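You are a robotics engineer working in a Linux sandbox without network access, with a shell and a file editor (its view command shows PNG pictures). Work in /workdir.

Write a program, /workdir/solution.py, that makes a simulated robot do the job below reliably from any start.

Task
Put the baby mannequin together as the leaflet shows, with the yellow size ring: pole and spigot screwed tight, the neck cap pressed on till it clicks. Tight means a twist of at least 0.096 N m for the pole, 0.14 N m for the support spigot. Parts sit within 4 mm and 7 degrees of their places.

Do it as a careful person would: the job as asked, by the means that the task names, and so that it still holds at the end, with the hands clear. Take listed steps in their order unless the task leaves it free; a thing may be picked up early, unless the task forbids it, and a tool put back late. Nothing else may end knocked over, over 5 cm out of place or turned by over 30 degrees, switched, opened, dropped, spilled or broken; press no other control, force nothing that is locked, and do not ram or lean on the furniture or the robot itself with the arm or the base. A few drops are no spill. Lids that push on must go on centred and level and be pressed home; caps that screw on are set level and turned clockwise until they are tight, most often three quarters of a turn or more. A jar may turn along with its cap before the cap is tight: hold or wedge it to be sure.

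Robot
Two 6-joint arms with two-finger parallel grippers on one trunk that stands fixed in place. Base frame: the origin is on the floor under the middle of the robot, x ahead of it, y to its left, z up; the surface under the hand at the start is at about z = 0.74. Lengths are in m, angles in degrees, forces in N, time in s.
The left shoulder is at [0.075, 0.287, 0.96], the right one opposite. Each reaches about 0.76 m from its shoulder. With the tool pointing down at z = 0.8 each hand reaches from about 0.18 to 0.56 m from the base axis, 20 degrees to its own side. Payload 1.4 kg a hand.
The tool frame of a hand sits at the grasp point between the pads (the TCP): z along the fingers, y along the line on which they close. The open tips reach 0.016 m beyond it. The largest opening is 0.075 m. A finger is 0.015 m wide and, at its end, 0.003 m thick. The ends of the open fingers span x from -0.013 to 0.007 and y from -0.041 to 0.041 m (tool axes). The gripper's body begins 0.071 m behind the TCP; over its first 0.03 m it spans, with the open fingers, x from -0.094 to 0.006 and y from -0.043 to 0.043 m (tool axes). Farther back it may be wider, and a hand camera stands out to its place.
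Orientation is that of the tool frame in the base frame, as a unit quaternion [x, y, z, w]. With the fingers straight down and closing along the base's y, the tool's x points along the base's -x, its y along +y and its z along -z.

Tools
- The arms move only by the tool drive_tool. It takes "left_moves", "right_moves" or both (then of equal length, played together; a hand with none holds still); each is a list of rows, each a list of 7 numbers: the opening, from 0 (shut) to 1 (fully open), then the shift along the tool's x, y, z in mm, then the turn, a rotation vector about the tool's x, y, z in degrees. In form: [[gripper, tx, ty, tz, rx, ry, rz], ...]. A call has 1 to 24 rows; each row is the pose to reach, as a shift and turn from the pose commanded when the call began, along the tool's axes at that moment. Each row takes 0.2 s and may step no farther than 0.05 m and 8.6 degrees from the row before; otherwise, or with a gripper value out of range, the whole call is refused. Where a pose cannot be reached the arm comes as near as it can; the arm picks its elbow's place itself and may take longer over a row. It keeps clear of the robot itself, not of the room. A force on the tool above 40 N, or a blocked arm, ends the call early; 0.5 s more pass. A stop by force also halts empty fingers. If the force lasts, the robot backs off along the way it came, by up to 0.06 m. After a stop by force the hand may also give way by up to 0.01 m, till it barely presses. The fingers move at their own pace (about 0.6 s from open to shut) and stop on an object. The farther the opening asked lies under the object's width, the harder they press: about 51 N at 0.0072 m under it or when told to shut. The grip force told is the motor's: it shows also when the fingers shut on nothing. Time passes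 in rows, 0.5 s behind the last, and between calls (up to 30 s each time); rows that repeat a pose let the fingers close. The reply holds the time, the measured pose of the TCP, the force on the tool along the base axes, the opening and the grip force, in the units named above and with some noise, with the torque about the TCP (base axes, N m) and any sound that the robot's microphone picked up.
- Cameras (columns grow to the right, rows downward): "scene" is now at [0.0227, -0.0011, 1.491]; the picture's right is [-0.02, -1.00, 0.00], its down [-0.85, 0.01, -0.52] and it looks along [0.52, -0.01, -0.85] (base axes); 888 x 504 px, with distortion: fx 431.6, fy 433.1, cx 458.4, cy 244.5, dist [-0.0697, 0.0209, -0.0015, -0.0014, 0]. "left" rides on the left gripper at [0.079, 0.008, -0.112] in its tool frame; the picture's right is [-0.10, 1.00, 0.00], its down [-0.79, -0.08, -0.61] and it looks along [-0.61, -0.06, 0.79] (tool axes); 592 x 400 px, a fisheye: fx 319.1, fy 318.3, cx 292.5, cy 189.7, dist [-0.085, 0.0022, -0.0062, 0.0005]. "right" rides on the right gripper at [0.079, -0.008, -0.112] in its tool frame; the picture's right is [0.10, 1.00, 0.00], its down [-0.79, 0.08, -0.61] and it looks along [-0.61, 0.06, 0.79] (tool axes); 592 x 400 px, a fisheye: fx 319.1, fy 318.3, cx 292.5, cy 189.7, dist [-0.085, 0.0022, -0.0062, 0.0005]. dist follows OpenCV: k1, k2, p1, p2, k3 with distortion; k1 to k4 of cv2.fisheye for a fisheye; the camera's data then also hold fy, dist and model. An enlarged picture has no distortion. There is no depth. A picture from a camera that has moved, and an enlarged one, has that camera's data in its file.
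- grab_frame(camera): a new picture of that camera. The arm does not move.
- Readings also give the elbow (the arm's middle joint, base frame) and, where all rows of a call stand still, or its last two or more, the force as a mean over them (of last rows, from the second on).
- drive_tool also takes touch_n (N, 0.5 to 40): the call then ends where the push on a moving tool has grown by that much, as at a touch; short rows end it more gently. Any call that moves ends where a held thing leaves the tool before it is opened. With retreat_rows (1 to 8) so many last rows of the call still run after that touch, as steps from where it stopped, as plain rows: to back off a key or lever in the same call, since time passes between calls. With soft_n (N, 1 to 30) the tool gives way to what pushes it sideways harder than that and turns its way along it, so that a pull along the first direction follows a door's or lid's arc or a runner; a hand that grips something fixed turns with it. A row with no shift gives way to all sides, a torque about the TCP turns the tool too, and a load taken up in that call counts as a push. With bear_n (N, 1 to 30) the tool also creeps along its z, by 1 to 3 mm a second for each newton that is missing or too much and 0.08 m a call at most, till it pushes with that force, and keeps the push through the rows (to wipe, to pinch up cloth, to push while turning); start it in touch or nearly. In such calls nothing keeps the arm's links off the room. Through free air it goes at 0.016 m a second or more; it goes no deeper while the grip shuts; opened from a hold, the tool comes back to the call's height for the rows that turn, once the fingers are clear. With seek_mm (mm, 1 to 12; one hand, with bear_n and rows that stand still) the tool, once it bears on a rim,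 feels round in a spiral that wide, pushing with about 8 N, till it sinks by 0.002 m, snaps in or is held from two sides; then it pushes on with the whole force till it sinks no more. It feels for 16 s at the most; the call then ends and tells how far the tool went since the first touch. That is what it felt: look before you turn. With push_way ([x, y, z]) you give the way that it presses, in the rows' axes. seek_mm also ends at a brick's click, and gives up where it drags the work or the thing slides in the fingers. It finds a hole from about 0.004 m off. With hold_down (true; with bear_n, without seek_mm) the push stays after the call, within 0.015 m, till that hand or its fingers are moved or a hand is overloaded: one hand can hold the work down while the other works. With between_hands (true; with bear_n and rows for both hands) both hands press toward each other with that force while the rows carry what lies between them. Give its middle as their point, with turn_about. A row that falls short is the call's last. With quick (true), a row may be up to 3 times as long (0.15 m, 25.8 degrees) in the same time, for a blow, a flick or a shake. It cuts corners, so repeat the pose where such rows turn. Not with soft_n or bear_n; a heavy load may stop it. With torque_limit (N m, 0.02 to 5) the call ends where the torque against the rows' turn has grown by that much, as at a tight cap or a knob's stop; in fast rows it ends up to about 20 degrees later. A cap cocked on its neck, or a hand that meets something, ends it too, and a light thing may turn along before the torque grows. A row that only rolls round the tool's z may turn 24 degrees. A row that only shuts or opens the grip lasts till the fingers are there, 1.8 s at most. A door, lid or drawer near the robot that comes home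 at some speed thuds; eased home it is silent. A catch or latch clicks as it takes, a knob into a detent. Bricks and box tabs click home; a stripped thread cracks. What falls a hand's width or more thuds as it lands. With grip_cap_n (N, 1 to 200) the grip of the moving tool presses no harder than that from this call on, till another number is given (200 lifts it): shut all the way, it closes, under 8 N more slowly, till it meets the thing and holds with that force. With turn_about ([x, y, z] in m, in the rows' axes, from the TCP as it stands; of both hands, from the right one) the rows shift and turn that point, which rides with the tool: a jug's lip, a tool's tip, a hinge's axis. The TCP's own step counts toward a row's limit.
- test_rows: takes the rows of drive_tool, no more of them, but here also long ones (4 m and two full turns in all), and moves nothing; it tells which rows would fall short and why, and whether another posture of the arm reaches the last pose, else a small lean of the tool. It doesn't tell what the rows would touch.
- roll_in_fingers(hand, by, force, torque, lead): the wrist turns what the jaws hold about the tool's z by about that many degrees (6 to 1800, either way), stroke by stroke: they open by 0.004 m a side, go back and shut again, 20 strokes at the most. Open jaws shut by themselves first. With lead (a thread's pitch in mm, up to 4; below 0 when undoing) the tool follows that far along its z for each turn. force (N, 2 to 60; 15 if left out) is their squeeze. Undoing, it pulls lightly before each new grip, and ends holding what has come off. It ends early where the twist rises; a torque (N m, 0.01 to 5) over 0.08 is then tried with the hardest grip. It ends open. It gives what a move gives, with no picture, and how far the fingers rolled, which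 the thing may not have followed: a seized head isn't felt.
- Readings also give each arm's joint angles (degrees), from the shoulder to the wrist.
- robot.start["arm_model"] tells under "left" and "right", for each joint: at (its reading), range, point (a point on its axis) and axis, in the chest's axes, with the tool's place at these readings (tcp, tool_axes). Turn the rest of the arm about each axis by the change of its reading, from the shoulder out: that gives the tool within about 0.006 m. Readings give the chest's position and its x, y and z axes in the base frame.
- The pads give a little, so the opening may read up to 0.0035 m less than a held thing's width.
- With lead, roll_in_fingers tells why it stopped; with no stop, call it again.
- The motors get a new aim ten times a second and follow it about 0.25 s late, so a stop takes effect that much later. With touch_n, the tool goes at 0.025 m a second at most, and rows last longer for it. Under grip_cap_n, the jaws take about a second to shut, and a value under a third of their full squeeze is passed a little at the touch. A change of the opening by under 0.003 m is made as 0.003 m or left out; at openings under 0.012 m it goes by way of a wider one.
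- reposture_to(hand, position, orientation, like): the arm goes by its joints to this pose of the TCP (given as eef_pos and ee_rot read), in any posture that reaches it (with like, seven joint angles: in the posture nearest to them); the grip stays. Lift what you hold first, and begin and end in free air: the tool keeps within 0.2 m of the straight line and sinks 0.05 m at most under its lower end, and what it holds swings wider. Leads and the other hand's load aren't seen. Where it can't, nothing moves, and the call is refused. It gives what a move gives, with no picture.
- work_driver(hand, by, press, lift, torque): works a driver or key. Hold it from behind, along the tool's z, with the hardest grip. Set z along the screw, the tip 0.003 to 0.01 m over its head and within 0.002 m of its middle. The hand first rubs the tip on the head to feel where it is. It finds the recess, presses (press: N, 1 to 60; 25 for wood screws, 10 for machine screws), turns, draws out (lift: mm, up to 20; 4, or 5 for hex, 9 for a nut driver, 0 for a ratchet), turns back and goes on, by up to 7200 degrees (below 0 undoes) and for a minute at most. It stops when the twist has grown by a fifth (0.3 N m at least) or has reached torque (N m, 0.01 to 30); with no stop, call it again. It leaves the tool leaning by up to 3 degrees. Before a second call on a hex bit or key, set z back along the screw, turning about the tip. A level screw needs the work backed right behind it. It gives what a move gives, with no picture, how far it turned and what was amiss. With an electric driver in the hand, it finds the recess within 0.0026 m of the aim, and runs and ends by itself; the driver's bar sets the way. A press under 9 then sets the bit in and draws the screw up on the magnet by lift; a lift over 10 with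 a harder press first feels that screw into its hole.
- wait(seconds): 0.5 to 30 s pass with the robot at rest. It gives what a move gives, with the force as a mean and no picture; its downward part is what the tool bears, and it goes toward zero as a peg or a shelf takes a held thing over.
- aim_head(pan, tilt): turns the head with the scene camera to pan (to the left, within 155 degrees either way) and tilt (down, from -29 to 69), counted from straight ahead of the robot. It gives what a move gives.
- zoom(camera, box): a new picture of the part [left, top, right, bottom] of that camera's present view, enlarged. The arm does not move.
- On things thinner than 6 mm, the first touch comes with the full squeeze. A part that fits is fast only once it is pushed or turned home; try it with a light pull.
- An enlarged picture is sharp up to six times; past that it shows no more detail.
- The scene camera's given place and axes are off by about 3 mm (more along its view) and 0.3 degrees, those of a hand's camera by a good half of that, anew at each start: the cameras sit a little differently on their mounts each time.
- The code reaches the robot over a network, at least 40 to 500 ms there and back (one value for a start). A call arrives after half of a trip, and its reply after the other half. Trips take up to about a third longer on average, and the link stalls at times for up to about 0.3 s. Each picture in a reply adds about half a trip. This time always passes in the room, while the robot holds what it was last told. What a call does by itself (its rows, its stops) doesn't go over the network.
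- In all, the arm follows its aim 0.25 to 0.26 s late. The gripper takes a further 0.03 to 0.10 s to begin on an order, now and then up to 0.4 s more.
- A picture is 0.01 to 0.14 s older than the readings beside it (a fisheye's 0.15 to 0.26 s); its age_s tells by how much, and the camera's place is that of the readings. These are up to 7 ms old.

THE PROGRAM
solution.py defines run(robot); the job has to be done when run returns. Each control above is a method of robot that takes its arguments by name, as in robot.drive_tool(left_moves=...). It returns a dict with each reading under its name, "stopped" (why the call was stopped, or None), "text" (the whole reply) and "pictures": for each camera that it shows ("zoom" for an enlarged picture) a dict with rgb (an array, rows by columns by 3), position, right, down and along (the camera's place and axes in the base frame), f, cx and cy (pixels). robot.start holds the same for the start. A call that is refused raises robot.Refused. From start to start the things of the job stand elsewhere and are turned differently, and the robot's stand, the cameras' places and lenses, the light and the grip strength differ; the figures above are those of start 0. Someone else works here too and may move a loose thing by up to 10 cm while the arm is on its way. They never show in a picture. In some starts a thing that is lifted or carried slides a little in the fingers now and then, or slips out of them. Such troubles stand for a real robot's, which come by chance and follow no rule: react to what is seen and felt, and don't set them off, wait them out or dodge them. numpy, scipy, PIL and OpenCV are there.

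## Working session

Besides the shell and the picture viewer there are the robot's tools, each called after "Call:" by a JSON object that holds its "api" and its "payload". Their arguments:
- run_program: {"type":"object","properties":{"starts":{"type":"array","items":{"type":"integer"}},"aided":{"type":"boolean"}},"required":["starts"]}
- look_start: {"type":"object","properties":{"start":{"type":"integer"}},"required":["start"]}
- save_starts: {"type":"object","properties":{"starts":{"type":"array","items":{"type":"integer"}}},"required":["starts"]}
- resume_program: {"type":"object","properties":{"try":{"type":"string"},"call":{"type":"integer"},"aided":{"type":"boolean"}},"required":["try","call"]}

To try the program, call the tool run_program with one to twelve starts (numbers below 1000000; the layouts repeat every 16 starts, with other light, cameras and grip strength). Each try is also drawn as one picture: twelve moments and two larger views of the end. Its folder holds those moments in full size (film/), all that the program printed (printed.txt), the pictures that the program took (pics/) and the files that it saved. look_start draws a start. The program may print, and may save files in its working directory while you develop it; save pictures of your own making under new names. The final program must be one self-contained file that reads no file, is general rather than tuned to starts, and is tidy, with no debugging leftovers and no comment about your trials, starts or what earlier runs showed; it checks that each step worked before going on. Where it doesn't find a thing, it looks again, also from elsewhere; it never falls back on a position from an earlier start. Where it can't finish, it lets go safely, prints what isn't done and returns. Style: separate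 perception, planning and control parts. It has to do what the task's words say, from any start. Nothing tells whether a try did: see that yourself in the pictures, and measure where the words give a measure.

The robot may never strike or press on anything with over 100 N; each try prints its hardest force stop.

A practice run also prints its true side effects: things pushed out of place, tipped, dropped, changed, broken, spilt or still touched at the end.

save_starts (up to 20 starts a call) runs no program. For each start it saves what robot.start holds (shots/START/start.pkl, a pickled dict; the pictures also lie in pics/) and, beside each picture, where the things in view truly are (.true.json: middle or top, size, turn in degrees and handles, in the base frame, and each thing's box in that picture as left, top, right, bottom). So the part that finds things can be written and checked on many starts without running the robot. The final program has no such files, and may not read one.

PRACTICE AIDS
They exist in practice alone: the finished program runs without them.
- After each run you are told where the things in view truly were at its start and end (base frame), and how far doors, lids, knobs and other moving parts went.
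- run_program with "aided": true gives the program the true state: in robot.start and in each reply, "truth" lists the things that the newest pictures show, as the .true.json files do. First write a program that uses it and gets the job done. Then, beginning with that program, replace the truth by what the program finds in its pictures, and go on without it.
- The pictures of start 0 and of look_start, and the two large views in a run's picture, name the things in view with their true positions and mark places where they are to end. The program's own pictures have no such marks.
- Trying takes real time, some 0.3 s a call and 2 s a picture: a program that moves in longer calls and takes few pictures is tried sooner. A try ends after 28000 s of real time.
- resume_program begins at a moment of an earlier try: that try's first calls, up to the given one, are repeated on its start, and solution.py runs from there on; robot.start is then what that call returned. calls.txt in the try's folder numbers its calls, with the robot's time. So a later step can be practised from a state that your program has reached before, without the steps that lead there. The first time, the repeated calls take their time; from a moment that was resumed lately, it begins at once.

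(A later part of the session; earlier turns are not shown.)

```bash
cd /workdir && cat src/70_skills.py
```

```text
class Screwing:
    """Turns a part that stands on its thread, stroke by stroke, till it is tight."""
    OPENING, BEARING = 0.044, 4.0

    def __init__(self, drive, body, first, last):
        self.cell, self.hand, self.drive, self.body = drive.cell, drive.hand, drive, body
        self.first, self.last, self.foot = first, last, body.chain()[-1]
        self.needed, height = THREADS[body.name]
        self.level = apply(body.world(), UP * height)[2] - 2 * MM

    def tool(self, azimuth, rise=0.0):
        return pose(leaning(azimuth, 0), (*self.foot.world()[:2, 3], self.level + rise))

    def azimuth(self):
        middle = (self.first + self.last) / 2
        return middle + wrap(yaw_of(self.hand.tool.T) + np.pi - middle)

    def twist(self, by):
        """Turns the tool clockwise about the thread, bearing down meanwhile; gives the torque it meets."""
        hand, drive, T = self.hand, self.drive, self.hand.tool.T
        angles = np.linspace(0, -by, int(by / (7 * DEG)) + 2)
        postures = np.array([hand.solve(turn(UP * a, self.foot.world()[:3, 3]) @ T) for a in angles])
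        bearing = [hand.linkage.jacobian(q)[2] * -self.BEARING / drive.STIFFNESS for q in postures[1:]]
        aims = drive.led(postures)[0] + bearing
        return drive.command([*aims, aims[-1]])[hand.name + "_torque"][2]

    def take(self):
        """Shuts the fingers on the part at the stroke's beginning."""
        hand, drive = self.hand, self.drive
        self.foot.unsettle(0.5)
        self.cell.confirm([self.cell.view(hand)], [self.foot], [hand], 3 * MM)
        drive.reach(self.tool(self.first), within=4 * MM)
        drive.trim(self.tool(self.first, hand.tool.T[2, 3] - self.level), within=1.5 * MM, tries=3)
        drive.set_grip(0, grip_cap_n=200)
        if hand.width < 0.012:
            raise Trouble(f"the {self.body.name} is not between the fingers")

    def run(self):
        drive, torques, turned, tight = self.drive, [], 0.0, False
        while turned < (TURNS + 2.5) * 2 * np.pi and not tight:
            self.take()
            count = int((self.first - self.last) / (50 * DEG)) + 1
            for left in range(count, 0, -1):
                before = self.azimuth()
                torques.append(self.twist((before - self.last) / left))
                turned += before - self.azimuth()
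                tight = len(torques) > 8 and min(torques[-3:]) > np.median(torques[:-3]) + self.needed + 0.02
                if tight:
                    break
            note("  stroke", turned / 2 / np.pi, np.array(torques[-(count - left + 1):]), self.hand.width / MM, self.hand.squeeze, truth(self.cell, self.body), truth(self.cell, self.foot))
            drive.relax()
            drive.set_grip(self.OPENING)
            if not tight:
                drive.follow([self.hand.solve(self.tool(a)) for a in np.linspace(self.azimuth(), self.first, 20)], 0.04)
        drive.glide(UP * 0.025)
        return tight


# ======================================================================================
# Control: handling the parts
# ======================================================================================

class Handling:
    """Takes, carries, passes and sets down parts."""
    PARKED = np.array([-62, 4, 96, 78, 90, 0]) * DEG

    def __init__(self, cell, planner):
        self.cell, self.planner = cell, planner
        self.drives = {hand: Drive(cell, hand) for hand in cell.hands}

    def travel_to(self, hand, actual):
        drive = self.drives[hand]
        way = Route(self.planner.room(hand), actual, drive.grip * OPEN).find()
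        drive.follow([hand.reading(q) for q in way], 0.028 if hand.load else 0.04)

    def travel(self, hand, T):
        self.travel_to(hand, hand.solve(T) + hand.bias(hand.solve(T)))

    def parked(self, hand):
        return np.abs(hand.q - self.PARKED).max() < 8 * DEG

    def park(self, *hands):
        for hand in hands:
            if not self.parked(hand):
                self.travel_to(hand, self.PARKED + hand.bias(self.PARKED))

    def retreat(self, hand, move, free=True):
        """Moves a hand straight out, this way as far as there is room for that."""
        self.drives[hand].glide(self.planner.room(hand).way_out(move, hand.width), free=free)

    def back_off(self, hand, by=Grasps.BACKS[-1]):
        self.retreat(hand, hand.tool.T[:3, 2] * -by)

    def lift(self, hand):
        """Takes a load straight up off its host, or else up from where it lies."""
        height = self.planner.lift(hand.load)
        if height:
            self.drives[hand].glide(UP * height, 0.005, free=False)
        else:
            self.retreat(hand, UP * 0.04, free=False)

    def look_at_load(self, hand):
        hand.load.unsettle()
        self.cell.confirm(self.cell.views_of(hand.load, hand), [hand.load], [hand])

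    def grip(self, hold, body):
        """Shuts the fingers on a part, which then moves with them."""
        hand, drive = hold.hand, self.drives[hold.hand]
        T = body.world() @ hold.T
        drive.trim(T, within=1.2 * MM)
        note("  trimmed", twist(inv(T) @ hand.tool.T) * 1e3)
        drive.set_grip(0, grip_cap_n=200)
        note("  width", hand.width / MM, hold.width / MM, hand.squeeze)
        if not -8 * MM < hand.width - hold.width < 4 * MM:
            drive.set_grip(hold.width + 2 * Grasps.SPARE)
            self.back_off(hand)
            raise Trouble(f"the fingers have missed the {body.name}")
        body.join(hand.tool)
        body.T = shift(-EY * apply(body.T, hold.T[:3, 3])[1]) @ body.T
        hand.load = body

    def pick(self, hold, body):
        """Takes a part and lifts it, unless a close look shows it to lie much otherwise than was thought."""
        cell, hand, drive = self.cell, hold.hand, self.drives[hold.hand]
        expected = body.world() @ hold.T
        self.park(cell.other(hand))
        self.planner.tried.append((hand, expected))
        drive.grip = self.planner.opening(hold, body) / OPEN
        self.travel(hand, expected @ shift(UP * -Grasps.BACKS[-1]))
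        body.unsettle(0.5)
        views = cell.views_of(body, hand)
        if body.name in LYING:
            cell.observe(views, [], [hand])
            if cell.reconsider(body, views + [cell.view(hand, body.middle(), 3 * body.shape.radius)]):
                return
        cell.confirm(views, [body], [hand])
        if norm((body.world() @ hold.T - expected)[:3, 3]) > 8 * MM:
            return
        drive.line(body.world() @ hold.T @ shift(UP * -0.02))
        cell.confirm(cell.views_of(body, hand), [body], [hand], 3 * MM)
        drive.line(body.world() @ hold.T)
        self.grip(hold, body)
        self.lift(hand)
        self.look_at_load(hand)

    def release(self, hand, parent=None):
        body = hand.load
        opening = self.planner.opening(Hold(hand, inv(body.T), hand.width + 2 * MM), body)
        body.join(parent)
        hand.load = None
        self.drives[hand].set_grip(opening)
        self.back_off(hand)

    def lower_to_table(self, hand, goal):
        """Sets the load down from just above this pose, and lets it go."""
        body, drive = hand.load, self.drives[hand]
        drive.reach(shift(UP * 5 * MM) @ goal @ inv(body.T), within=4 * MM)
        for _ in range(3):
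            down = UP * (TABLE_Z - 2 * MM - body.lowest())
            drive.push(apply(body.T, body.shape.centre), -1.5 * UP, [shift(down) @ hand.tool.T])
            if body.lowest() < TABLE_Z + 1.5 * MM:
                break
        drive.relax()
        note("  put down", twist(inv(goal) @ body.world()) * 1e3)
        self.release(hand)
        if body.name not in LYING and body.T[2, 2] > np.cos(15 * DEG):
            body.T = pose(rot(swing(body.T[:3, 2], UP)) @ body.T[:3, :3], (*body.T[:2, 3], TABLE_Z))
        body.spread = 2 * body.slack()

    def put_down(self, hand, goal):
        body = hand.load
        self.travel(hand, shift(UP * 0.04) @ goal @ inv(body.T))
        self.look_at_load(hand)
        self.lower_to_table(hand, goal)
        self.cell.confirm(self.cell.views_of(body, hand), [body], [hand], 7 * MM)

    def hand_over(self, hold, body):
        cell, taker, giver = self.cell, hold.hand, self.cell.other(hold.hand)
        place = self.planner.meeting(Hold(giver, inv(body.T), giver.width), hold, self.planner.rooms([body]))
        self.park(taker)
        self.travel(giver, place @ inv(body.T))
        self.look_at_load(giver)
        self.drives[taker].grip = 1.0
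        self.travel(taker, body.world() @ hold.T @ shift(UP * -0.06))
        for back in (0.025, 0):
            cell.confirm([cell.view(giver), *cell.views_of(body, taker)], [body], cell.hands)
            self.drives[taker].line(body.world() @ hold.T @ shift(UP * -back))
        self.grip(hold, body)
        giver.load = None
        self.drives[giver].set_grip(OPEN)
        self.back_off(giver, 0.06)
        self.park(giver)
        self.look_at_load(taker)

    def shove(self, nudge, body):
        """Pushes a part along the table with shut fingers, or presses on a ring and draws it."""
        cell, hand, drive = self.cell, nudge.hand, self.drives[nudge.hand]
        self.park(cell.other(hand))
        drive.grip, start = 0.0, shift(UP * 6 * MM * nudge.on_top - body.middle()) @ nudge.tool
        self.travel(hand, shift(body.middle()) @ start @ shift(UP * -Grasps.BACKS[-1]))
        for back in (0.015, 0):
            cell.confirm(cell.views_of(body, hand), [body], [hand])
            drive.line(shift(body.middle()) @ start @ shift(UP * -back))
        start = shift(body.middle()) @ start
        drive.trim(start, Nudge.TIP, 2 * MM, 5)
        if nudge.on_top:
            drive.push(Nudge.TIP, -2 * UP, [shift(UP * -8 * MM) @ start])
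        for t in np.linspace(0, 1, int(norm(nudge.move) / 0.03) + 2)[1:]:
            T = shift(nudge.move * t) @ start
            if nudge.on_top:
                drive.push(Nudge.TIP, -2.5 * UP, [shift(UP * (hand.tool.T - T)[2, 3]) @ T], 3 * MM)
            else:
                drive.line(T, 0.005, free=False)
        body.T = shift(nudge.move - unit(nudge.move) * 6 * MM) @ body.T
        drive.glide(UP * 0.012 - hand.tool.T[:3, 2] * 0.012, free=False)
        self.back_off(hand, 0.03)
        body.unsettle(3)
        cell.confirm(cell.views_of(body, hand), [body], [hand], 10 * MM)

    def fetch(self, body, goals, rise=0.04, exact=True, depth=0):
        """Gets a part into a hand that can take it to one of the goal poses; gives that hand and pose."""
        cell, planner = self.cell, self.planner
        for _ in range(14):
            hand = cell.holder_of(body)
            hindrance = None if hand or depth > 1 else planner.hindrance(body)
            if hindrance:
                self.set_aside(hindrance, body.middle(), depth + 1)
                continue
            plan = planner.plan(body, goals, rise, exact)
            planned(cell, body, plan)
            if plan.goal is None:
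                nudge = None if hand else planner.nudge(body)
                if nudge is None:
                    break
                self.shove(nudge, body)
            elif not hand:
                self.pick(plan.holds[0], body)
            elif len(plan.holds) > 1:
                self.hand_over(plan.holds[1], body)
            elif plan.final:
                return hand, plan.goal
            else:
                self.put_down(hand, plan.goal)
        raise Trouble(f"found no way to handle the {body.name}")

    def set_aside(self, body, away=None, depth=0):
        """Moves a part to a free place where it can be taken well when it is its turn."""
        note("set aside", body.name)
        places, rooms = self.planner.free_places(body, 6, away), self.planner.later_rooms(body)
        handy = [T for T in places if self.planner.effort(body, rooms, T) < 2.5]
        self.put_down(*self.fetch(body, handy or places, exact=False, depth=depth))

    def unload(self, hand):
        """Sets down whatever a hand holds, even if it is not sure how that sits in the fingers."""
        body = hand.load
        body.unsettle(2)
        self.cell.observe(self.cell.views_of(body, hand), [body], [hand], 8 * MM)
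        if self.planner.lift(body) > 0.01 or body.lowest() < TABLE_Z + 0.01:
            self.lift(hand)
        goal = self.planner.landing_place(hand)
        self.travel(hand, shift(UP * 0.04) @ goal @ inv(body.T))
        self.lower_to_table(hand, goal)

    def recover(self, hand):
        """Leaves a hand empty and parked."""
        drive = self.drives[hand]
        drive.relax()
        if hand.load:
            self.unload(hand)
        else:
            if hand.width > 4 * MM and drive.grip == 0:
                drive.set_grip(hand.width + Grasps.SPARE)
            if self.planner.room(hand).gap(hand.actual(), tool_balls(hand.width)) < 0.015:
                self.back_off(hand)
        self.park(hand)
```

```bash
cd /workdir && cat src/55_plans.py
```

```text
# ======================================================================================
# Planning: which hand takes a part, how, and by which stops and hand-overs
# ======================================================================================

class Site:
    """A place of a part, and what it costs each hand to hold the part there by each grasp."""

    def __init__(self, rooms, grasps, T, rise=0.04, extra=0.0):
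        self.rooms, self.grasps, self.T, self.rise = rooms, grasps, T, rise
        lies = len(grasps.spins) > 2 and abs(T[2, 2]) < 0.9
        self.spins = turn(UP * np.arctan2(T[2, 1], T[2, 0]) * lies) @ grasps.spins
        self.tools = T @ self.spins @ grasps.T[:, None]
        self.costs = np.full((2, *self.tools.shape[:2]), np.inf)
        self.checked = np.zeros(self.costs.shape[:2], bool)
        up = self.tools[..., 2, :]
        fingers = up[..., :3] @ FINGER_BALLS[:, :3].T - FINGER_BALLS[:, 3] - up[..., 1:2] * FINGER_BALLS[:, 1]
        fingers -= np.abs(up[..., 1:2]) * (grasps.opening[:, None, None] / 2 + FINGER_BALLS[:, 1])
        palm = (up[..., :3] @ PALM_BALLS[:, :3].T - PALM_BALLS[:, 3]).min(-1) + up[..., 3] - TABLE_Z
        clear = (fingers.min(-1) + up[..., 3] > TABLE_Z + 0.5 * MM) & (palm > 3 * MM)
        for costs, room in zip(self.costs, rooms):
            margin = room.hand.margin(room.hand.rough(self.stations(self.tools[clear]))).min(-1)
            strain = 4 * np.exp(-margin / (6 * DEG)) + 6 * np.exp(-margin / (1.5 * DEG)) + 4 * np.exp(-palm[clear] / (6 * MM))
            costs[clear] = np.where(margin > 2 * DEG, strain, np.inf)
        self.costs += (grasps.cost / 2 + extra)[:, None]

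    def stations(self, tools):
        """The poses that a hand passes here: at the grasp, backed off, and raised."""
        backed = [tools @ shift(UP * -back) for back in Grasps.BACKS]
        return np.stack(backed + [shift(UP * self.rise) @ tools], -3)

    def check(self, h, g):
        """Adds the cost of coming near other things."""
        usable, room = np.isfinite(self.costs[h, g]), self.rooms[h]
        actual = room.hand.rough(self.stations(self.tools[g, usable]))
        gaps = room.gaps(actual, tool_balls(self.grasps.opening[g]))[1].min(-1)
        self.costs[h, g, usable] += np.where(gaps > 1.5 * MM, 4 * np.exp(-gaps.clip(0) / (4 * MM)), np.inf)
        self.checked[h, g] = True

    def least(self):
        """The cost of the best way to hold the part here."""
        while True:
            h, g, _ = np.unravel_index(self.costs.argmin(), self.costs.shape)
            if self.checked[h, g] or np.isinf(self.costs.min()):
                return self.costs.min()
            self.check(h, g)

    def shun(self, h, T, cost):
        """Makes the tool poses near this one dearer."""
        near = norm(self.tools[..., :3, 3] - T[:3, 3]) < 0.02
        self.costs[h] += np.where(near & ((self.tools[..., :3, :3] * T[:3, :3]).sum((-1, -2)) > 2.9), cost, 0)

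    def only(self, h):
        """The part is in this hand already, by the last of the grasps."""
        self.costs[:], self.checked[:] = np.inf, True
        self.costs[h, -1, 0], self.spins = 0, [np.eye(4)]

    def spin(self, h, g):
        return self.spins[self.costs[h, g].argmin()]


class Hold:
    """A hand and its grasp: the tool's pose in the part's frame."""

    def __init__(self, hand, T, width):
        self.hand, self.T, self.width = hand, T, width


class Plan:
    """The holds by which a part gets to the goal: one of the poses asked for, or else a stop on the table."""

    def __init__(self, cost=np.inf, holds=(), goal=None, final=False):
        self.cost, self.holds, self.goal, self.final = cost, holds, goal, final


class Nudge:
    """The best pose from which shut fingers, their tips at a given point, shove a part by so much."""
    WAY = np.linspace(0, 1, 6)
    ANGLES = np.mgrid[-60:61:15, 10:71:7.5, -110:111:22].reshape(3, -1) * DEG
    TIP = UP * 0.015

    def __init__(self, room, body, move, tip):
        self.hand, self.worth = hand, _ = room.hand, -np.inf
        self.on_top = norm((tip - body.middle())[:2]) < MM
        self.move = move + unit(move) * 6 * MM
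        tools = poses(leaning(*self.ANGLES[:2]) @ rotations(UP, self.ANGLES[2]), tip) @ shift(-self.TIP)
        stations = [tools @ shift(UP * -Grasps.BACKS[-1])] + [shift(self.move * t) @ tools for t in self.WAY]
        actual = hand.rough(np.stack(stations, 1))
        margin = hand.margin(actual).min(1)
        usable = np.flatnonzero(margin > 2 * DEG)
        if not self.on_top:
            own = Room(hand, room.table, [body]).gaps(actual[usable, :2], tool_balls(0))[1]
            usable = usable[(own.min(1) > 3 * MM) & (own[:, 1] < 9 * MM)]
        low, gaps = (a.min(1) for a in room.gaps(actual[usable], tool_balls(0)))
        worth = np.minimum(gaps / (6 * MM), margin[usable] / (5 * DEG)).clip(0, 3) - 2 * self.ANGLES[1, usable]
        worth[np.minimum(gaps, low + MM) < 3 * MM] = -np.inf
        if len(usable):
            self.worth, self.tool = worth.max() + self.on_top, tools[usable[worth.argmax()]]

    @staticmethod
    def tips(body, move):
        """Where the tips may begin: in a ring's hole, or behind the part."""
        points, way, middle = apply(body.world(), cloud(body.shape)), unit(move), body.middle()
        if body.name in RINGS:
            return [np.r_[middle[:2], points[:, 2].max() - 2 * MM]]
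        behind = ((middle - points) @ way)[np.abs((points - middle) @ np.cross(UP, way)) < 8 * MM].max()
        return [middle - way * (behind + more * MM) - UP * 3 * MM for more in (9, 16, 26)]


def tools_gap(A, B, opening):
    """The gap between two tools at these poses, the second also on its way there."""
    tool = tool_balls(opening)
    first, second = apply(A, tool[:, :3]), apply(B, tool[:, :3] - Grasps.BACKS[:, None, None] * UP)
    return (norm(first[:, None, None] - second) - tool[:, 3, None, None] - tool[:, 3]).min()


class Planner:
    STOP_COST, HARD = 3.5, 5.0

    def __init__(self, cell):
        self.cell = cell
        self.tried = []
        random = np.random.default_rng(0)
        self.in_air = poses(Rotation.random(12000, random).as_matrix(),
                            random.uniform((0.33, -0.4, 0.86), (0.55, 0.4, 1.15), (12000, 3)))

    def room(self, hand, without=(), extra=(), alone=False):
        """The obstacles for a hand; alone leaves out the other arm."""
        other = self.cell.other(hand)
        bodies = [b for b in self.cell.things if hand.tool not in b.chain() and b not in without] + list(extra)
        centres, radii = other.balls(other.actual(), tool_balls(other.width))
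        return Room(hand, self.cell.table, bodies, None if alone else np.c_[centres, radii])

    def rooms(self, without=(), extra=()):
        return [self.room(hand, without, extra, True) for hand in self.cell.hands]

    def site(self, rooms, grasps, T, *more):
        site = Site(rooms, grasps, T, *more)
        for hand, tool in self.tried:
            site.shun(self.cell.hands.index(hand), tool, 1.5)
        return site

    def free_places(self, body, count=6, away=None):
        """Poses in which a part can rest on the table, near both hands and with room round it."""
        table, foot = self.cell.table, self.cell.named("foot")[0]
        spare = table.spare([b for b in self.cell.things if b is not body and not self.cell.holder_of(b)])
        spots = np.mgrid[0.34:0.64:0.01, -0.5:0.5:0.01, 0:1].reshape(3, -1).T
        plain = body.name not in LYING + tuple(SYMMETRY)
        rests = (spins(1 if plain else 12)[:, None] @ np.array(RESTS[body.name][::2])).reshape(-1, 4, 4)
        rims = [apply(T, cloud(body.shape, body.shape.radius / 3)) for T in rests]
        room = np.array([spare[table.index(spots[:, None] + rim)].min(1) for rim in rims])
        worth = room.max(0).clip(0, 0.06) + room.mean(0).clip(0, 0.06) - 0.25 * norm(spots - (0.43, 0, 0))
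        worth[(room.max(0) < 0.012) | (table.inside[table.index(spots)] < 0.05)] = -np.inf
        worth -= 0.03 * (norm((spots - foot.middle())[:, :2]) < 0.13 + body.shape.radius)
        if away is not None:
            worth[norm((spots - away)[:, :2]) < 0.12 + body.shape.radius] = -np.inf
        places = []
        for _ in range(count):
            i = worth.argmax()
            if np.isfinite(worth[i]):
                places += list(shift(spots[i] + MM * UP) @ rests[room[:, i] > max(0.01, 0.5 * room[:, i].max())])
                worth[norm(spots - spots[i]) < 0.09] = -np.inf
        return places

    def landing_place(self, hand):
        """A pose on the table where a hand can leave its load: at rest, or else as it hangs."""
        body, table, room = hand.load, self.cell.table, self.room(hand)
        plan = self.plan(body, self.free_places(body), stops=False)
        if len(plan.holds) == 1:
            return plan.goal
        spots = np.mgrid[0.33:0.64:0.01, -0.55:0.55:0.01, 0:1].reshape(3, -1).T
        spare = table.spare([b for b in self.cell.things if b is not body])[table.index(spots)]
        lowest = min(body.lowest(), (apply(hand.tool.T, tool_balls(OPEN)[:, :3])[:, 2] - tool_balls(OPEN)[:, 3]).min())
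        moves = poses(np.eye(3), spots - body.middle() * (1, 1, 0) + UP * (TABLE_Z - lowest))
        actual = hand.rough(moves @ hand.tool.T)
        usable = np.flatnonzero(hand.margin(actual) > 3 * DEG)
        if not len(usable):
            raise Trouble(f"found no place for the {body.name}")
        worth = np.minimum(spare[usable] - body.shape.radius, room.gaps(actual[usable], tool_balls(OPEN))[1])
        return moves[usable[worth.argmax()]] @ body.world()

    def foot_place(self, foot):
        """A pose of the foot where the hands can work much better on it than now, if there is one."""
        table, here = self.cell.table, foot.world()[:3, 3]
        spots = here + np.mgrid[-0.2:0.1:0.005, -0.2:0.2:0.005, 0:1].reshape(3, -1).T
        spare = table.spare([b for b in self.cell.things if b is not foot])[table.index(spots)] - foot.shape.radius
        near, far = np.sort([norm((spots - hand.base()[:3, 3])[:, :2]) for hand in self.cell.hands], 0)
        worth = spare.clip(0, 0.03) - 2 * (near - 0.43).clip(0) - 0.4 * (far - 0.45).clip(0) - 0.04 * norm(spots - here)
        best = np.where(spare > 0.007, worth, -np.inf).argmax()
        if spare[best] > 0.007 and worth[best] > worth[norm(spots - here).argmin()] + 0.02:
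            return shift(spots[best] - here + MM * UP) @ foot.world()
        return None

    def plan(self, body, goals, rise=0.04, stops=True):
        """The cheapest way to bring a part to one of the goal poses, as far as its first stop."""
        rooms, grasps, hand = self.rooms([body]), GRASPS[body.name], self.cell.holder_of(body)
        if hand:
            grasps = grasps.including(inv(body.T), hand.width + 2 * MM)
        source = self.site(rooms, grasps, body.world())
        if hand:
            source.only(self.cell.hands.index(hand))
        if np.isinf(source.least()) or not len(goals):
            return Plan()
        limb = body.name == "arm"
        unsteady = grasps.cost / 2 + (grasps.cost / 2) ** 3 + np.abs(grasps.T[:, 2, 3] + 0.01) / 0.025 * limb
        ends = [self.site(rooms, grasps, T, rise, unsteady * stops) for T in goals]
        plan = self.chain(source, [], ends, limb and stops)
        if stops and plan.cost > self.STOP_COST + (7 if limb else 1.5):
            places = self.free_places(body, 2 if limb else 6)
            plan = self.chain(source, [self.site(rooms, grasps, T) for T in places], ends, limb)
        return plan

    def chain(self, source, stops, ends, may_pass):
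        """Searches a graph of sites and holds; clearance is checked only where the best chain passes."""
        sites, grasps, hands = [source, *stops, *ends], source.grasps, self.cell.hands
        reached = np.array([np.isfinite(site.costs).any(-1) for site in sites])
        h, g = np.nonzero(reached[0] | reached[-len(ends):].any(0))
        n, held = len(sites), grasps.T[g]
        graph = np.full((n + len(g), n + len(g)), np.inf)
        if may_pass:
            facing = held[:, :3, 2] @ held[:, :3, 2].T
            fit = (cdist(held[:, :3, 3], held[:, :3, 3]) > 0.045) & (facing < 0.1) & (h[:, None] != h)
            graph[n:, n:] = np.where(fit, self.STOP_COST + facing + grasps.cost[g, None] + grasps.cost[g], np.inf)

        def enter(s):
            costs = sites[s].costs[h, g].min(-1) + 1e-3
            graph[n:, s] = costs + self.STOP_COST * (s <= len(stops))
            graph[s, n:] = costs if s <= len(stops) else np.inf

        def sound(s, node):
            way = h[node - n], g[node - n]
            if sites[s].checked[way]:
                return True
            sites[s].check(*way)
            enter(s)
            return False

        def passable(a, b):
            first, second = (Hold(hands[h[k - n]], held[k - n], 0) for k in (a, b))
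            if tools_gap(first.T, second.T, OPEN) > 0.012 and self.meeting(first, second, source.rooms) is not None:
                return True
            alike = [(np.abs(held - hold.T).max((1, 2)) < 0.05) & (h == h[k - n]) for hold, k in ((first, a), (second, b))]
            graph[n:, n:][np.ix_(*alike)] += 0.5
            graph[a, b] = np.inf
            return False

        for s in range(n):
            enter(s)
        for _ in range(1500):
            totals, before = dijkstra(graph, indices=0, return_predecessors=True)
            path = [n - len(ends) + totals[n - len(ends):n].argmin()]
            if not np.isfinite(totals[path[0]]):
                break
            while path[0]:
                path.insert(0, before[path[0]])
            steps = list(zip(path, path[1:]))
            if (all([sound(*sorted(step)) for step in steps if min(step) < n])
                    and all(passable(*step) for step in steps if min(step) >= n)):
                ways = [(h[k - n], g[k - n]) for k in itertools.takewhile(lambda k: k >= n, path[1:])]
                site, spin = sites[path[len(ways) + 1]], source.spin(*ways[0])
                holds = [Hold(hands[i], spin @ grasps.T[k], grasps.width[k]) for i, k in ways]
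                return Plan(totals[path[-1]], holds, site.T @ site.spin(*ways[-1]) @ inv(spin), site in ends)
        return Plan()

    def meeting(self, first, second, rooms):
        """A pose of a part in free air where it can pass from one hold to the other, if there is one."""
        tools = [(hold.hand, hold.T @ shift(UP * -back)) for back in (0, 0.06) for hold in (first, second)]
        places, margins = self.in_air, np.full(len(self.in_air), np.inf)
        for hand, T in tools:
            margins = np.minimum(margins, hand.margin(hand.rough(places @ T)))
            places, margins = places[margins > 5 * DEG], margins[margins > 5 * DEG]
        if not len(places):
            return None
        postures = [(hand, hand.rough(places @ T)) for hand, T in tools]
        gaps = np.min([rooms[self.cell.hands.index(hand)].gap(q, PALM_BALLS) for hand, q in postures], 0)
        (a, r), (b, s) = (hand.balls(q, PALM_BALLS) for hand, q in postures[:2])
        gaps = np.minimum(gaps, (norm(a[:, :, None] - b[:, None]) - r[:, None] - s).min((1, 2)))
        body = np.min([room.tree.query(places[:, :3, 3])[0] for room in rooms], 0) - 0.11
        worth = np.min([gaps / 0.04, body / 0.02, margins / (20 * DEG)], 0)
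        best = (worth - (places[:, 2, 3] - TABLE_Z)).argmax()
        return places[best] if worth[best] > 0.35 else None

    def effort(self, body, rooms, T=None):
        """What it costs to take a part where it lies, or in another pose."""
        return self.site(rooms, GRASPS[body.name], body.world() if T is None else T).least()

    def later_rooms(self, body):
        """The obstacles as they will be when it is this part's turn."""
        ghosts, hosts = [], {b.name: b for b in self.cell.things if b.parent or b.name == "foot"}
        earlier = [name for name in ORDER[:ORDER.index(body.name)] if name not in hosts and name != "arm"]
        for name in earlier:
            hosts[name] = Body(name, SHAPES[name], seats(name, hosts[JOINTS[name].host])[0])
            ghosts.append(hosts[name])
        return self.rooms([body] + [b for b in self.cell.things if b.name in earlier], ghosts)

    def hindrance(self, body):
        """A loose part that has to be moved before this one can be taken, if there is one."""
        near = [b for b in self.cell.things if b.name in JOINTS and b.parent is None and b is not body
                and norm(b.middle() - body.middle()) < 0.2 + b.shape.radius]
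        near.sort(key=lambda b: norm(b.middle() - body.middle()))
        eye = body.middle() + 3 * UP
        owners = first_hit(eye, unit(apply(body.world(), sample_of(body.shape)[0]) - eye), [body] + near)[2]
        covered = np.bincount(owners[owners > 0] - 1, minlength=len(near)) / len(owners)
        if covered.max(initial=0) > 0.12:
            return near[covered.argmax()]
        now = self.effort(body, self.rooms([body]))
        tests = [lambda group: self.effort(body, self.rooms([body, *group])) < now - 2] * bool(now > self.HARD)
        if np.isinf(now) and not (tests[0](near) or self.nudge(body)):
            tests.append(lambda group: self.nudge(body, group))
        for helps in tests:
            if near and helps(near):
                groups = [[b] for b in near] + list(itertools.combinations(near, 2)) + [near]
                return next(group[0] for group in groups if helps(group))
        return None

    def nudge(self, body, without=()):
        """For a part that no hand can take: how shut fingers can shove it to where one can."""
        table, rooms, T = self.cell.table, self.rooms([body, *without]), body.world()
        spare = table.spare([b for b in self.cell.things if b not in (body, *without)])
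        points = apply(T, sample_of(body.shape)[0])
        points = points[spare[table.index(points)] > 6 * MM]
        moves = [heading(a * DEG) * length for a in range(60, 301, 15) for length in (0.04, 0.07, 0.1)]
        moves = [m for m in moves if spare[table.index(points + m * Nudge.WAY[:, None, None])].min(initial=1) > 0]
        costs = np.array([self.effort(body, rooms, shift(m) @ T) + 15 * norm(m) for m in moves])
        for i in np.argsort(costs)[:np.isfinite(costs).sum()]:
            best = max((Nudge(room, body, moves[i], tip) for room in rooms for tip in Nudge.tips(body, moves[i])),
                       key=lambda nudge: nudge.worth)
            if np.isfinite(best.worth):
                return best
        return None

    def lift(self, body):
        """How far a part has to go straight up if it is on its host; else nothing."""
        joint = JOINTS.get(body.name)
        hosts = self.cell.mounted(joint.host) if joint else []
        gaps = [(body.world() - T)[:3, 3] for host in hosts for T in seats(body.name, host)]
        return max([joint.rise - gap[2] for gap in gaps if norm(gap[:2]) < 0.012 and gap[2] > -0.015] + [0])

    def next_part(self, name):
        """The part of this name that goes on next, and the poses in which it is home."""
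        cell, joint = self.cell, JOINTS[name]
        done = cell.mounted(name)
        bodies = [b for b in cell.named(name) if b not in done]
        goals = [T for T in seats(name, cell.mounted(joint.host)[0])
                 if all(norm((T - b.world())[:3, 3]) > 0.02 for b in done)]
        if not bodies:
            raise Trouble(f"the {name} is not to be seen")
        if len(goals) == 1 and len(bodies) == 1:
            return bodies[0], goals
        costs = np.array([[min(self.plan(b, [T], joint.rise).cost, 40) for T in goals] for b in bodies])
        others = costs[::-1, ::-1] if costs.shape == (2, 2) else 0
        note("  pairings", costs.tolist())
        i, k = np.unravel_index((1.1 * costs + others).argmin(), costs.shape)
        return bodies[i], [goals[k]]

    def vantage(self, spots, views):
        """The hand and posture from which a hand's camera sees these spots best, and from a new side."""
        random, offers = np.random.default_rng(len(views)), []
        spots, eyes = random.permutation(spots)[:150], np.array([view.eye() for view in views])
        before = unit(spots[:, None] - eyes)
        shown = np.stack([view.shows(view.project(spots)) & self.in_sight(view.eye(), spots) for view in views], 1)
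        for room in [self.room(hand) for hand in self.cell.hands]:
            azimuth, tilt, roll, *place = random.uniform((-1.5, -0.9, -2, 0.3, -0.7, 0.88),
                                                         (1.5, 0.9, 2, 0.75, 0.7, 1.15), (8000, 6)).T
            tools = poses(leaning(azimuth, tilt) @ rotations(UP, roll), np.transpose(place))
            tools = tools[room.hand.margin(room.hand.rough(tools)) > 6 * DEG]
            cameras, actual = tools @ room.hand.mount, room.hand.rough(tools)
            rays = spots - cameras[:, None, :3, 3]
            local = unit(rays) @ cameras[:, :3, :3]
            ahead = (local[..., 2] > 0.75) & (local[..., 1] > -0.45) & (local[..., 1] < 0.05)
            novelty = 1 - (np.einsum("csk,svk->csv", unit(rays), before) * shown).max(-1).clip(0.8, 1)
            worth = ahead * (novelty + 0.01) / np.maximum(norm(rays), 0.25) ** 2
            best = np.argsort(-worth.sum(1))[:150]
            for i in best[room.gap(actual[best], tool_balls(OPEN)) > 0.035][:60:2]:
                offers.append((worth[i] @ self.in_sight(cameras[i, :3, 3], spots), room.hand, actual[i]))
        if not offers:
            raise Trouble("found no place to look from")
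        return max(offers, key=lambda offer: offer[0])[1:]

    def in_sight(self, eye, spots):
        return first_hit(eye, unit(spots - eye), self.cell.things)[0] > norm(spots - eye)

    def opening(self, hold, body):
        """The opening that leaves the fingers the most room on both of their sides."""
        room, tool = self.room(hold.hand, [body], alone=True), body.world() @ hold.T
        actual = hold.hand.rough(np.array([tool @ shift(UP * -back) for back in Grasps.BACKS]))
        actual = np.where(np.isfinite(actual), actual, hold.hand.actual())

        def worth(opening):
            table, things = room.gaps(actual, tool_balls(opening))
            return min(table.min() + 5 * MM, things.min(), (opening - hold.width) / 2) + opening / 100

        return max(np.minimum(hold.width + np.array([10, 14, 18, 24]) * MM, OPEN), key=worth)

    def strokes(self, body, point):
        """The hand and the first and last azimuth of the widest turn about an upright axis."""
        best = (0, None, 0, 0)
        for room in self.rooms(body.chain()):
            hand, radial = room.hand, point - room.hand.base()[:3, 3]
            azimuths = np.arctan2(radial[1], radial[0]) + np.arange(-120, 121, 5) * DEG
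            actual = hand.rough(poses(leaning(azimuths, 0 * azimuths), point + UP * [[[0]], [[0.025]]]))
            margin = hand.margin(actual).min(0)
            usable = margin > 4 * DEG
            usable[usable] = room.gaps(actual[0, usable], tool_balls(0.042))[1] > 8 * MM
            for a, b in np.flatnonzero(np.diff(np.r_[0, usable, 0])).reshape(-1, 2):
                worth = (b - a) + np.median(margin[a:b]) / DEG / 4
                best = max(best, (worth, hand, azimuths[b - 1], azimuths[a]), key=lambda offer: offer[0])
        if best[2] - best[3] < 40 * DEG:
            raise Trouble(f"no hand can turn the {body.name}")
        return best[1:]
```

```bash
cd /workdir && cat src/60_motion.py src/65_insert.py
```

```text
# ======================================================================================
# Control: moving the arms
# ======================================================================================

class Drive:
    """Moves one arm, making up for the friction and the softness of its joints."""
    STIFFNESS = np.array([80, 80, 80, 10, 10, 10.0])
    # How far each joint trails its aim by friction, how much more for each N m on it, and how much it sags for each.
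    PLAY = np.array([0.46, 0.55, 0.375, 1.32, 1.15, 1.1]) * DEG
    BINDING = np.array([0, 0.136, 0.154, 0.18, 0, 0]) * DEG
    SAG = np.array([0, 0.035, 0.047, 0.2, 1.1, 0]) * DEG
    # How far beyond that a short pulse has to go to move the joint.
    TAP = np.array([0.35, 0.4, 0.55, 0.35, 0.2, 0.15]) * DEG

    def __init__(self, cell, hand):
        self.cell, self.hand = cell, hand
        self.aim, self.grip = hand.q.copy(), 1.0
        self.taps, self.friction = np.array([self.TAP, self.TAP]), np.ones(6)

    def rows(self, rows, **options):
        hand = self.hand
        reply = self.cell.call("drive_tool", **{hand.name + "_moves": rows}, **options)
        heard(reply)
        if reply["stopped"]:
            self.aim = hand.q.copy()
        if hand.load and (hand.width < 4 * MM or "left the tool" in reply["text"]):
            lost = hand.load
            self.cell.forget(lost)
            raise Trouble(f"the {lost.name} has slipped out of the fingers")
        if reply["stopped"]:
            raise Stopped(f"the {hand.name} arm was stopped: {reply['stopped']}")
        return reply

    def sag(self, q):
        return -self.SAG * self.hand.linkage.weight(q) - self.hand.load_torque(q) / self.STIFFNESS

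    def play(self, q):
        return self.friction * (self.PLAY + self.BINDING * np.abs(self.hand.torque(q)))

    def command(self, postures, **options):
        """Sends the motors through these postures, one a row."""
        postures = np.clip(postures, self.hand.linkage.low, self.hand.linkage.high)
        marks = [self.aim]
        for q in postures:
            step = twist(inv(self.hand.told(marks[-1])) @ self.hand.told(q))
            count = int(max(norm(step[:3]) / 0.046, norm(step[3:]) / (8 * DEG))) + 1
            marks += list(np.linspace(marks[-1], q, count + 1)[1:])
        for i in range(1, len(marks), 24):
            back = inv(self.hand.told(self.aim))
            steps = [twist(back @ self.hand.told(q)) for q in marks[i:i + 24]]
            reply = self.rows([[self.grip, *(s[:3] / MM).tolist(), *(s[3:] / DEG).tolist()] for s in steps],
                              **options)
            self.aim = marks[i:i + 24][-1]
        return reply

    def led(self, marks):
        """The aims that take the joints through these postures, each led by its friction."""
        lead, aims = np.zeros(6), []
        for before, q in itertools.pairwise(marks):
            lead = np.clip(lead + (q - before) / (0.15 * DEG), -1, 1)
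            aims.append(q + self.sag(q) + lead * self.play(q))
        return np.array(aims), lead

    def follow(self, postures, pace=0.03, free=True, **options):
        """Moves through read postures by so much a row."""
        marks = [self.hand.q]
        for q in postures:
            step = twist(inv(self.hand.told(marks[-1])) @ self.hand.told(q))
            size = max(norm(step[:3]), 0.22 * norm(step[3:]), 0.15 * np.abs(q - marks[-1]).max())
            marks += list(np.linspace(marks[-1], q, int(size / pace) + 2)[1:])
        aims, lead = self.led(np.array(marks))
        play = self.play(marks[-1])
        reply = self.command([*aims, aims[-1], aims[-1], aims[-1] - lead * play], **options)
        if "out of reach" in reply["text"]:
            self.sync()
        elif free:
            miss = np.clip(marks[-1] - self.hand.q, -0.8 * DEG, 0.8 * DEG)
            self.friction = np.clip(self.friction + 0.15 * miss * lead / play, 0.7, 1.35)

    def straight(self, T, pace, start=None):
        start = self.hand.tool.T if start is None else start
        step = twist(inv(start) @ T)
        count = int(max(norm(step[:3]), 0.22 * norm(step[3:])) / pace) + 1
        return [self.hand.solve(blend(start, T, t)) for t in np.arange(1, count + 1) / count]

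    def line(self, T, pace=0.01, **options):
        """Moves the tool straight to a true pose."""
        self.follow(self.straight(T, pace), 1.5 * pace, **options)

    def reach(self, T, point=(0, 0, 0), within=2.5 * MM, pace=0.01, **options):
        """Moves straight to a true pose, and once more where this point ends too far off."""
        for _ in range(2):
            self.line(T, pace, **options)
            if norm(apply(T, point) - apply(self.hand.tool.T, point)) < within:
                break

    def glide(self, move, pace=0.01, free=True):
        self.line(shift(move) @ self.hand.tool.T, pace, free=free)

    def tap(self, wanted):
        """Moves the joints by small angles with one short pulse, and learns how hard that takes."""
        before, joints = self.hand.q, np.arange(6)
        way = np.sign(wanted) * (np.abs(wanted) > 0.03 * DEG)
        side = (way > 0).astype(int)
        size = self.taps[side, joints] + np.minimum(np.abs(wanted), 0.8 * DEG) / 0.6
        rest = before + self.sag(before)
        self.command([rest + way * (self.play(before) + size), rest + wanted.clip(-0.3 * DEG, 0.3 * DEG) * np.abs(way)])
        went = (self.hand.q - before) * way
        seen = np.where(went > 0.07 * DEG, size - went / 0.6, np.maximum(size, self.taps[side, joints] + 0.15 * DEG))
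        self.taps[side, joints] += np.abs(way) * 0.75 * (seen - self.taps[side, joints])
        self.taps = self.taps.clip(-0.5 * DEG, 1.3 * DEG)

    def trim(self, T, point=(0, 0, 0), within=1.0 * MM, tries=8):
        """Taps the joints till this point of the tool is near its place in the true pose."""
        for _ in range(tries):
            miss = apply(T, point) - apply(self.hand.tool.T, point)
            askew = rotvec(T[:3, :3] @ self.hand.tool.T[:3, :3].T)
            if norm(miss) < within and norm(askew) < 1.2 * DEG:
                return True
            A = self.hand.jacobian(point) / np.repeat([0.3 * MM, 0.5 * DEG], 3)[:, None]
            b = np.r_[miss / (0.3 * MM), askew / (0.5 * DEG)]
            self.tap(np.linalg.solve(A.T @ A + np.diag((np.array([1, 0.6, 0.6, 2, 2, 2]) * DEG / 4) ** -2), A.T @ b))
        return False

    def landing(self, point, mouth):
        """Lowered by the shoulder alone: the turn to the mouth's level, the miss there, its slopes."""
        J = self.hand.jacobian(point)[:3]
        gap = mouth - apply(self.hand.tool.T, point)
        slant = J[:2, 1] / J[2, 1]
        return gap[2] / J[2, 1], gap[:2] - slant * gap[2], J[:2] - np.outer(slant, J[2])

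    def steer(self, point, mouth, within=0.25 * MM, tries=10):
        """Taps the finer joints till the shoulder's arc would take the point to the mouth."""
        ease = np.array([0.2, 0, 0.05, 1, 1, 0.5])
        for _ in range(tries):
            _, miss, A = self.landing(point, mouth)
            if norm(miss) < within or norm(miss) > 10 * MM:
                return norm(miss) < within
            self.tap(ease * (A.T @ np.linalg.solve((A * ease) @ A.T, miss)))
        return False

    def force_aim(self, point, force, torque=np.zeros(3)):
        """What to add to the motors' aim so that this point of the tool pushes with a force and a torque."""
        return self.hand.jacobian(point).T @ np.r_[force, torque] / self.STIFFNESS

    def lower(self, point, mouth, depth, force=4.0):
        """Lowers the point by the shoulder alone, till it is so deep in the mouth or bears on it."""
        q, level = self.hand.q, mouth[2] - depth
        extra, play = self.force_aim(point, -force * UP), self.play(q)
        rest = q + self.sag(q) + np.clip(extra / 2, -0.55 * play, 0.55 * play)
        rest[1] = (q + self.sag(q) + play)[1]
        travel, done = self.landing(point, mouth)[0], -0.5 * DEG
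        for share in (0.3, 0.65, 1.0):
            goal = travel + share * max(extra[1], 1.2 * DEG)
            steps = np.linspace(done, goal, int(abs(goal - done) / (0.2 * DEG)) + 2)[1:]
            self.command([rest + np.eye(6)[1] * s for s in [*steps, goal]])
            done = goal
            if apply(self.hand.tool.T, point)[2] < level:
                return True
        return False

    def push(self, point, force, path=(), pace=1.2 * MM, sway=np.zeros(3), rock=np.zeros(3)):
        """Pushes with a force while heading through true poses; sways by a force and rocks by a torque meanwhile."""
        q, start, marks = self.hand.q, self.hand.tool.T, []
        extra, shake = self.force_aim(point, force), self.force_aim(point, sway, rock)
        for T in path:
            marks += self.straight(T, pace, start)
            start = T
        if marks:
            aims = self.led(np.array([q, *marks]))[0]
        else:
            aims = np.tile(q + self.sag(q) + np.eye(6)[1] * np.sign(extra[1]) * self.play(q),
                           (int(norm(force) / 2) + 2, 1))
        rows = np.arange(1, len(aims) + 1)[:, None]
        aims = aims + extra * np.minimum(2 * rows / norm(force), 1)
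        return self.command([*(aims + shake * np.sin(rows * np.pi / 3)), aims[-1]])

    def sync(self):
        """Makes the motors' aim known again, in free air."""
        T = self.hand.told(self.hand.q)
        self.aim = self.hand.q.copy()
        return self.cell.call("reposture_to", hand=self.hand.name, position=T[:3, 3].tolist(),
                              orientation=Rotation.from_matrix(T[:3, :3]).as_quat().tolist(),
                              like=np.insert(self.aim / DEG, 2, 0).tolist())

    def relax(self):
        return self.command([self.hand.q + self.sag(self.hand.q)] * 2)

    def set_grip(self, opening, **options):
        self.grip = float(np.clip(opening / OPEN, 0, 1))
        self.rows([[self.grip, 0, 0, 0, 0, 0, 0]], **options)


class Insertion:
    """Brings the part in a hand down onto its host, till it has this pose in the host's frame."""
    HOVER = 7 * MM

    def __init__(self, drive, room, host, seat):
        self.cell, self.hand, self.drive, self.room = drive.cell, drive.hand, drive, room
        self.body, self.host, self.joint = self.hand.load, host, JOINTS[self.hand.load.name]
        self.seat, self.clicks = seat, self.cell.clicks
        self.inward = unit((self.hand.base() - host.world())[:3, 3] * (1, 1, 0))
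        self.side = self.across = None
        self.arrange()

    def arrange(self):
        """Keeps a round part's spin as it is, and chooses the side from which to draw the part to the mouth."""
        sides = spins(8)[:, :3, :3] @ self.inward
        if not self.joint.ways:
            turned = inv(self.host.world()) @ self.body.world()
            self.seat = pose(rot(swing(turned[:3, 2], UP)) @ turned[:3, :3], self.seat[:3, 3])
        elif self.joint.tilt:
            sides = [way * unit((self.host.world() @ self.seat)[:3, 1] * (1, 1, 0)) for way in (1, -1)]
        self.take_side(max(sides, key=self.take_side))

    def take_side(self, side):
        """Gives how well this side suits the arm: best is that of its shoulder."""
        self.side, self.across = side, np.cross(UP, side)
        actual = self.hand.rough(np.array([self.tool(UP * k * self.HOVER, self.joint.tilt) for k in (2, -1)]))
        margin = self.hand.margin(actual).min()
        gap = self.room.gap(actual, tool_balls(self.hand.width)).min() if np.isfinite(actual).all() else 0
        return min(margin / DEG, 4) + min(gap / MM, 4) + side @ self.inward

    def lip(self):
        return apply(self.body.T, self.joint.lip)

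    def mouth(self):
        return apply(self.host.world() @ self.seat, self.joint.lip) + UP * self.joint.travel

    def gap(self):
        return apply(self.hand.tool.T, self.lip()) - self.mouth()

    def entered(self):
        return self.gap()[2] < -self.joint.bite

    def left_to_go(self):
        return self.gap()[2] + self.joint.travel

    def tool(self, gap, tilt=0.0):
        """The tool's pose with the part's lip so far from the mouth, dipping on the chosen side."""
        R = rot(self.across * tilt) @ (self.host.world() @ self.seat)[:3, :3]
        return pose(R, self.mouth() + gap) @ shift(-self.joint.lip) @ inv(self.body.T)

    def views(self, from_head):
        cell, body, hand = self.cell, self.body, self.hand
        point, limb = apply(body.world(), self.joint.lip), body.name == "arm"
        views = [cell.view(hand), cell.view(hand, point, 0.1 if limb else max(0.08, 2 * body.shape.radius))]
        if from_head or limb or body.shape.radius > 0.085:
            views.append(cell.view(None, point, 0.1 if limb else 2 * body.shape.radius + 0.06))
        return views

    def look(self, reach=2.5 * MM, from_head=False):
        self.cell.confirm(self.views(from_head), [self.body, self.host.chain()[-1]], [self.hand], reach)

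    def unsettle(self):
        """A touch may have moved the part in the fingers, and its host."""
        for body in [self.body, *self.cell.family(self.host)]:
            body.unsettle()

    def hover(self, aim):
        """Holds the part over its mouth, so that lowering it by the shoulder lands it at the aim."""
        drive, joint = self.drive, self.joint
        drive.reach(self.tool(aim + UP * max(self.gap()[2], 0.02), joint.tilt), self.lip(), 6 * MM, 0.006)
        J = self.hand.jacobian(self.lip())[:3, 1]
        for _ in range(3):
            if not 0 < self.gap()[2] < 2 * self.HOVER or norm(drive.landing(self.lip(), self.mouth() + aim)[1]) > 6 * MM:
                drive.reach(self.tool(aim + J / J[2] * self.HOVER, joint.tilt), self.lip(), 3 * MM, 0.005)
            self.look()
            gaps(self, "hover")
            if norm(drive.landing(self.lip(), self.mouth() + aim)[1]) < 1.4 * joint.within:
                break
            drive.steer(self.lip(), self.mouth() + aim, joint.within)
        return norm(drive.landing(self.lip(), self.mouth() + aim)[1]) < 2 * MM + joint.within

    def hook(self):
        """Draws the tilted part over the rim till it catches and sinks."""
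        for pull in (1.5, 2.5, 3.5, 4.5):
            gap = self.gap()
            if self.entered() or gap @ self.side < -2.5 * MM:
                break
            path = [self.tool(gap - self.side * 2.5 * MM - UP * 1.5 * MM, self.joint.tilt)]
            self.drive.push(self.lip(), -pull * self.side - 1.5 * UP, path, 0.5 * MM, 2 * self.across)
            gaps(self, "drawn")

    def stir(self):
        for way in (self.across, self.side):
            if not self.entered() and norm(self.gap()[:2]) < 5 * MM:
                self.drive.push(self.lip(), -2 * UP, [self.tool(self.gap() - UP * 4 * MM)], 0.4 * MM, 3 * way)
                gaps(self, "stirred")

    def enter(self, aside):
        joint = self.joint
        aim = self.side * joint.offset + aside
        if not self.hover(aim):
            return False
        self.drive.lower(self.lip(), self.mouth() + aim, min(joint.bite, 4 * MM) if joint.tilt else joint.bite, 3.0)
        gaps(self, "lowered")
        if joint.tilt:
            self.hook()
        if not joint.tilt or joint.ways:
            self.stir()
        return self.entered()

    def slide(self):
        """Lowers the part to its seat in short steps, and rocks it where it sticks."""
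        joint, aside, sticks = self.joint, self.gap() * (0.5, 0.5, 0), 0
        axes = itertools.cycle((self.side, self.across, UP))
        while sticks < 4:
            depth = self.gap()[2]
            path = [self.tool(aside + UP * max(depth - (6 if sticks else 10) * MM, -joint.travel - 2 * MM))]
            if sticks:
                self.drive.push(self.lip(), -joint.force * (sticks + 1) / 4 * UP, path, 0.5 * MM, rock=0.35 * next(axes))
            else:
                self.drive.push(self.lip(), -0.5 * UP, path, 2.5 * MM)
            gaps(self, f"slid {sticks}")
            if self.left_to_go() < (MM if joint.tilt and joint.ways else 2.5 * MM):
                break
            sticks = 0 if self.gap()[2] < depth - 3 * MM else sticks + 1

    def in_line(self):
        """Looks whether the part is on its host, and how deep."""
        self.drive.relax()
        self.unsettle()
        place = shift(UP * max(self.left_to_go(), 0)) @ self.seat
        seen = self.cell.align(self.views(True), self.body, self.host, [place], self.hand)
        self.body.join(self.hand.tool)
        gaps(self, f"seen {seen}")
        return seen or self.entered() and norm(self.gap()[:2]) < 2 * MM

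    def settle(self):
        """Rights the part and takes it down; tells whether it may be let go."""
        joint, gap = self.joint, self.gap()
        if joint.tilt:
            path = [self.tool(gap * (1, 1, 0) + UP * max(gap[2] - 3 * MM, -joint.travel))]
            self.drive.push(self.lip(), -0.5 * UP, path, 2.5 * MM)
        for _ in range(3):
            self.slide()
            if self.body.name == "cap":
                return norm(self.gap()[:2]) < 4 * MM and self.press()
            if not self.in_line():
                return False
            if self.left_to_go() < 2.5 * MM or self.body.name == "yellow" and self.gap()[2] < -0.012:
                return True
        return self.left_to_go() < 3.5 * MM

    def press(self):
        """Presses harder and harder till there is a click."""
        for force in (7, 10, 13, 16, 19, 22, 26, 30):
            if self.cell.clicks == self.clicks:
                with contextlib.suppress(Stopped):
                    self.drive.push(self.lip(), -force * UP)
                gaps(self, f"pressed {force}")
        self.drive.push(self.lip(), -UP)
        self.drive.relax()
        return self.cell.clicks > self.clicks

    def withdraw(self):
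        """Lifts the part off its host, in short steps."""
        for _ in range(8):
            if self.hand.load and self.gap()[2] < self.HOVER:
                self.drive.glide(UP * min(0.016 - self.gap()[2], 0.016), 0.004, free=False)

    def run(self):
        try:
            for aside in (0, 0.8, -0.8, 0):
                self.unsettle()
                self.look(5 * MM, True)
                self.arrange()
                if self.enter(self.across * aside * MM) and self.settle():
                    return
                self.withdraw()
        except Trouble:
            self.withdraw()
            raise
        raise Trouble(f"the {self.body.name} does not go on")
```

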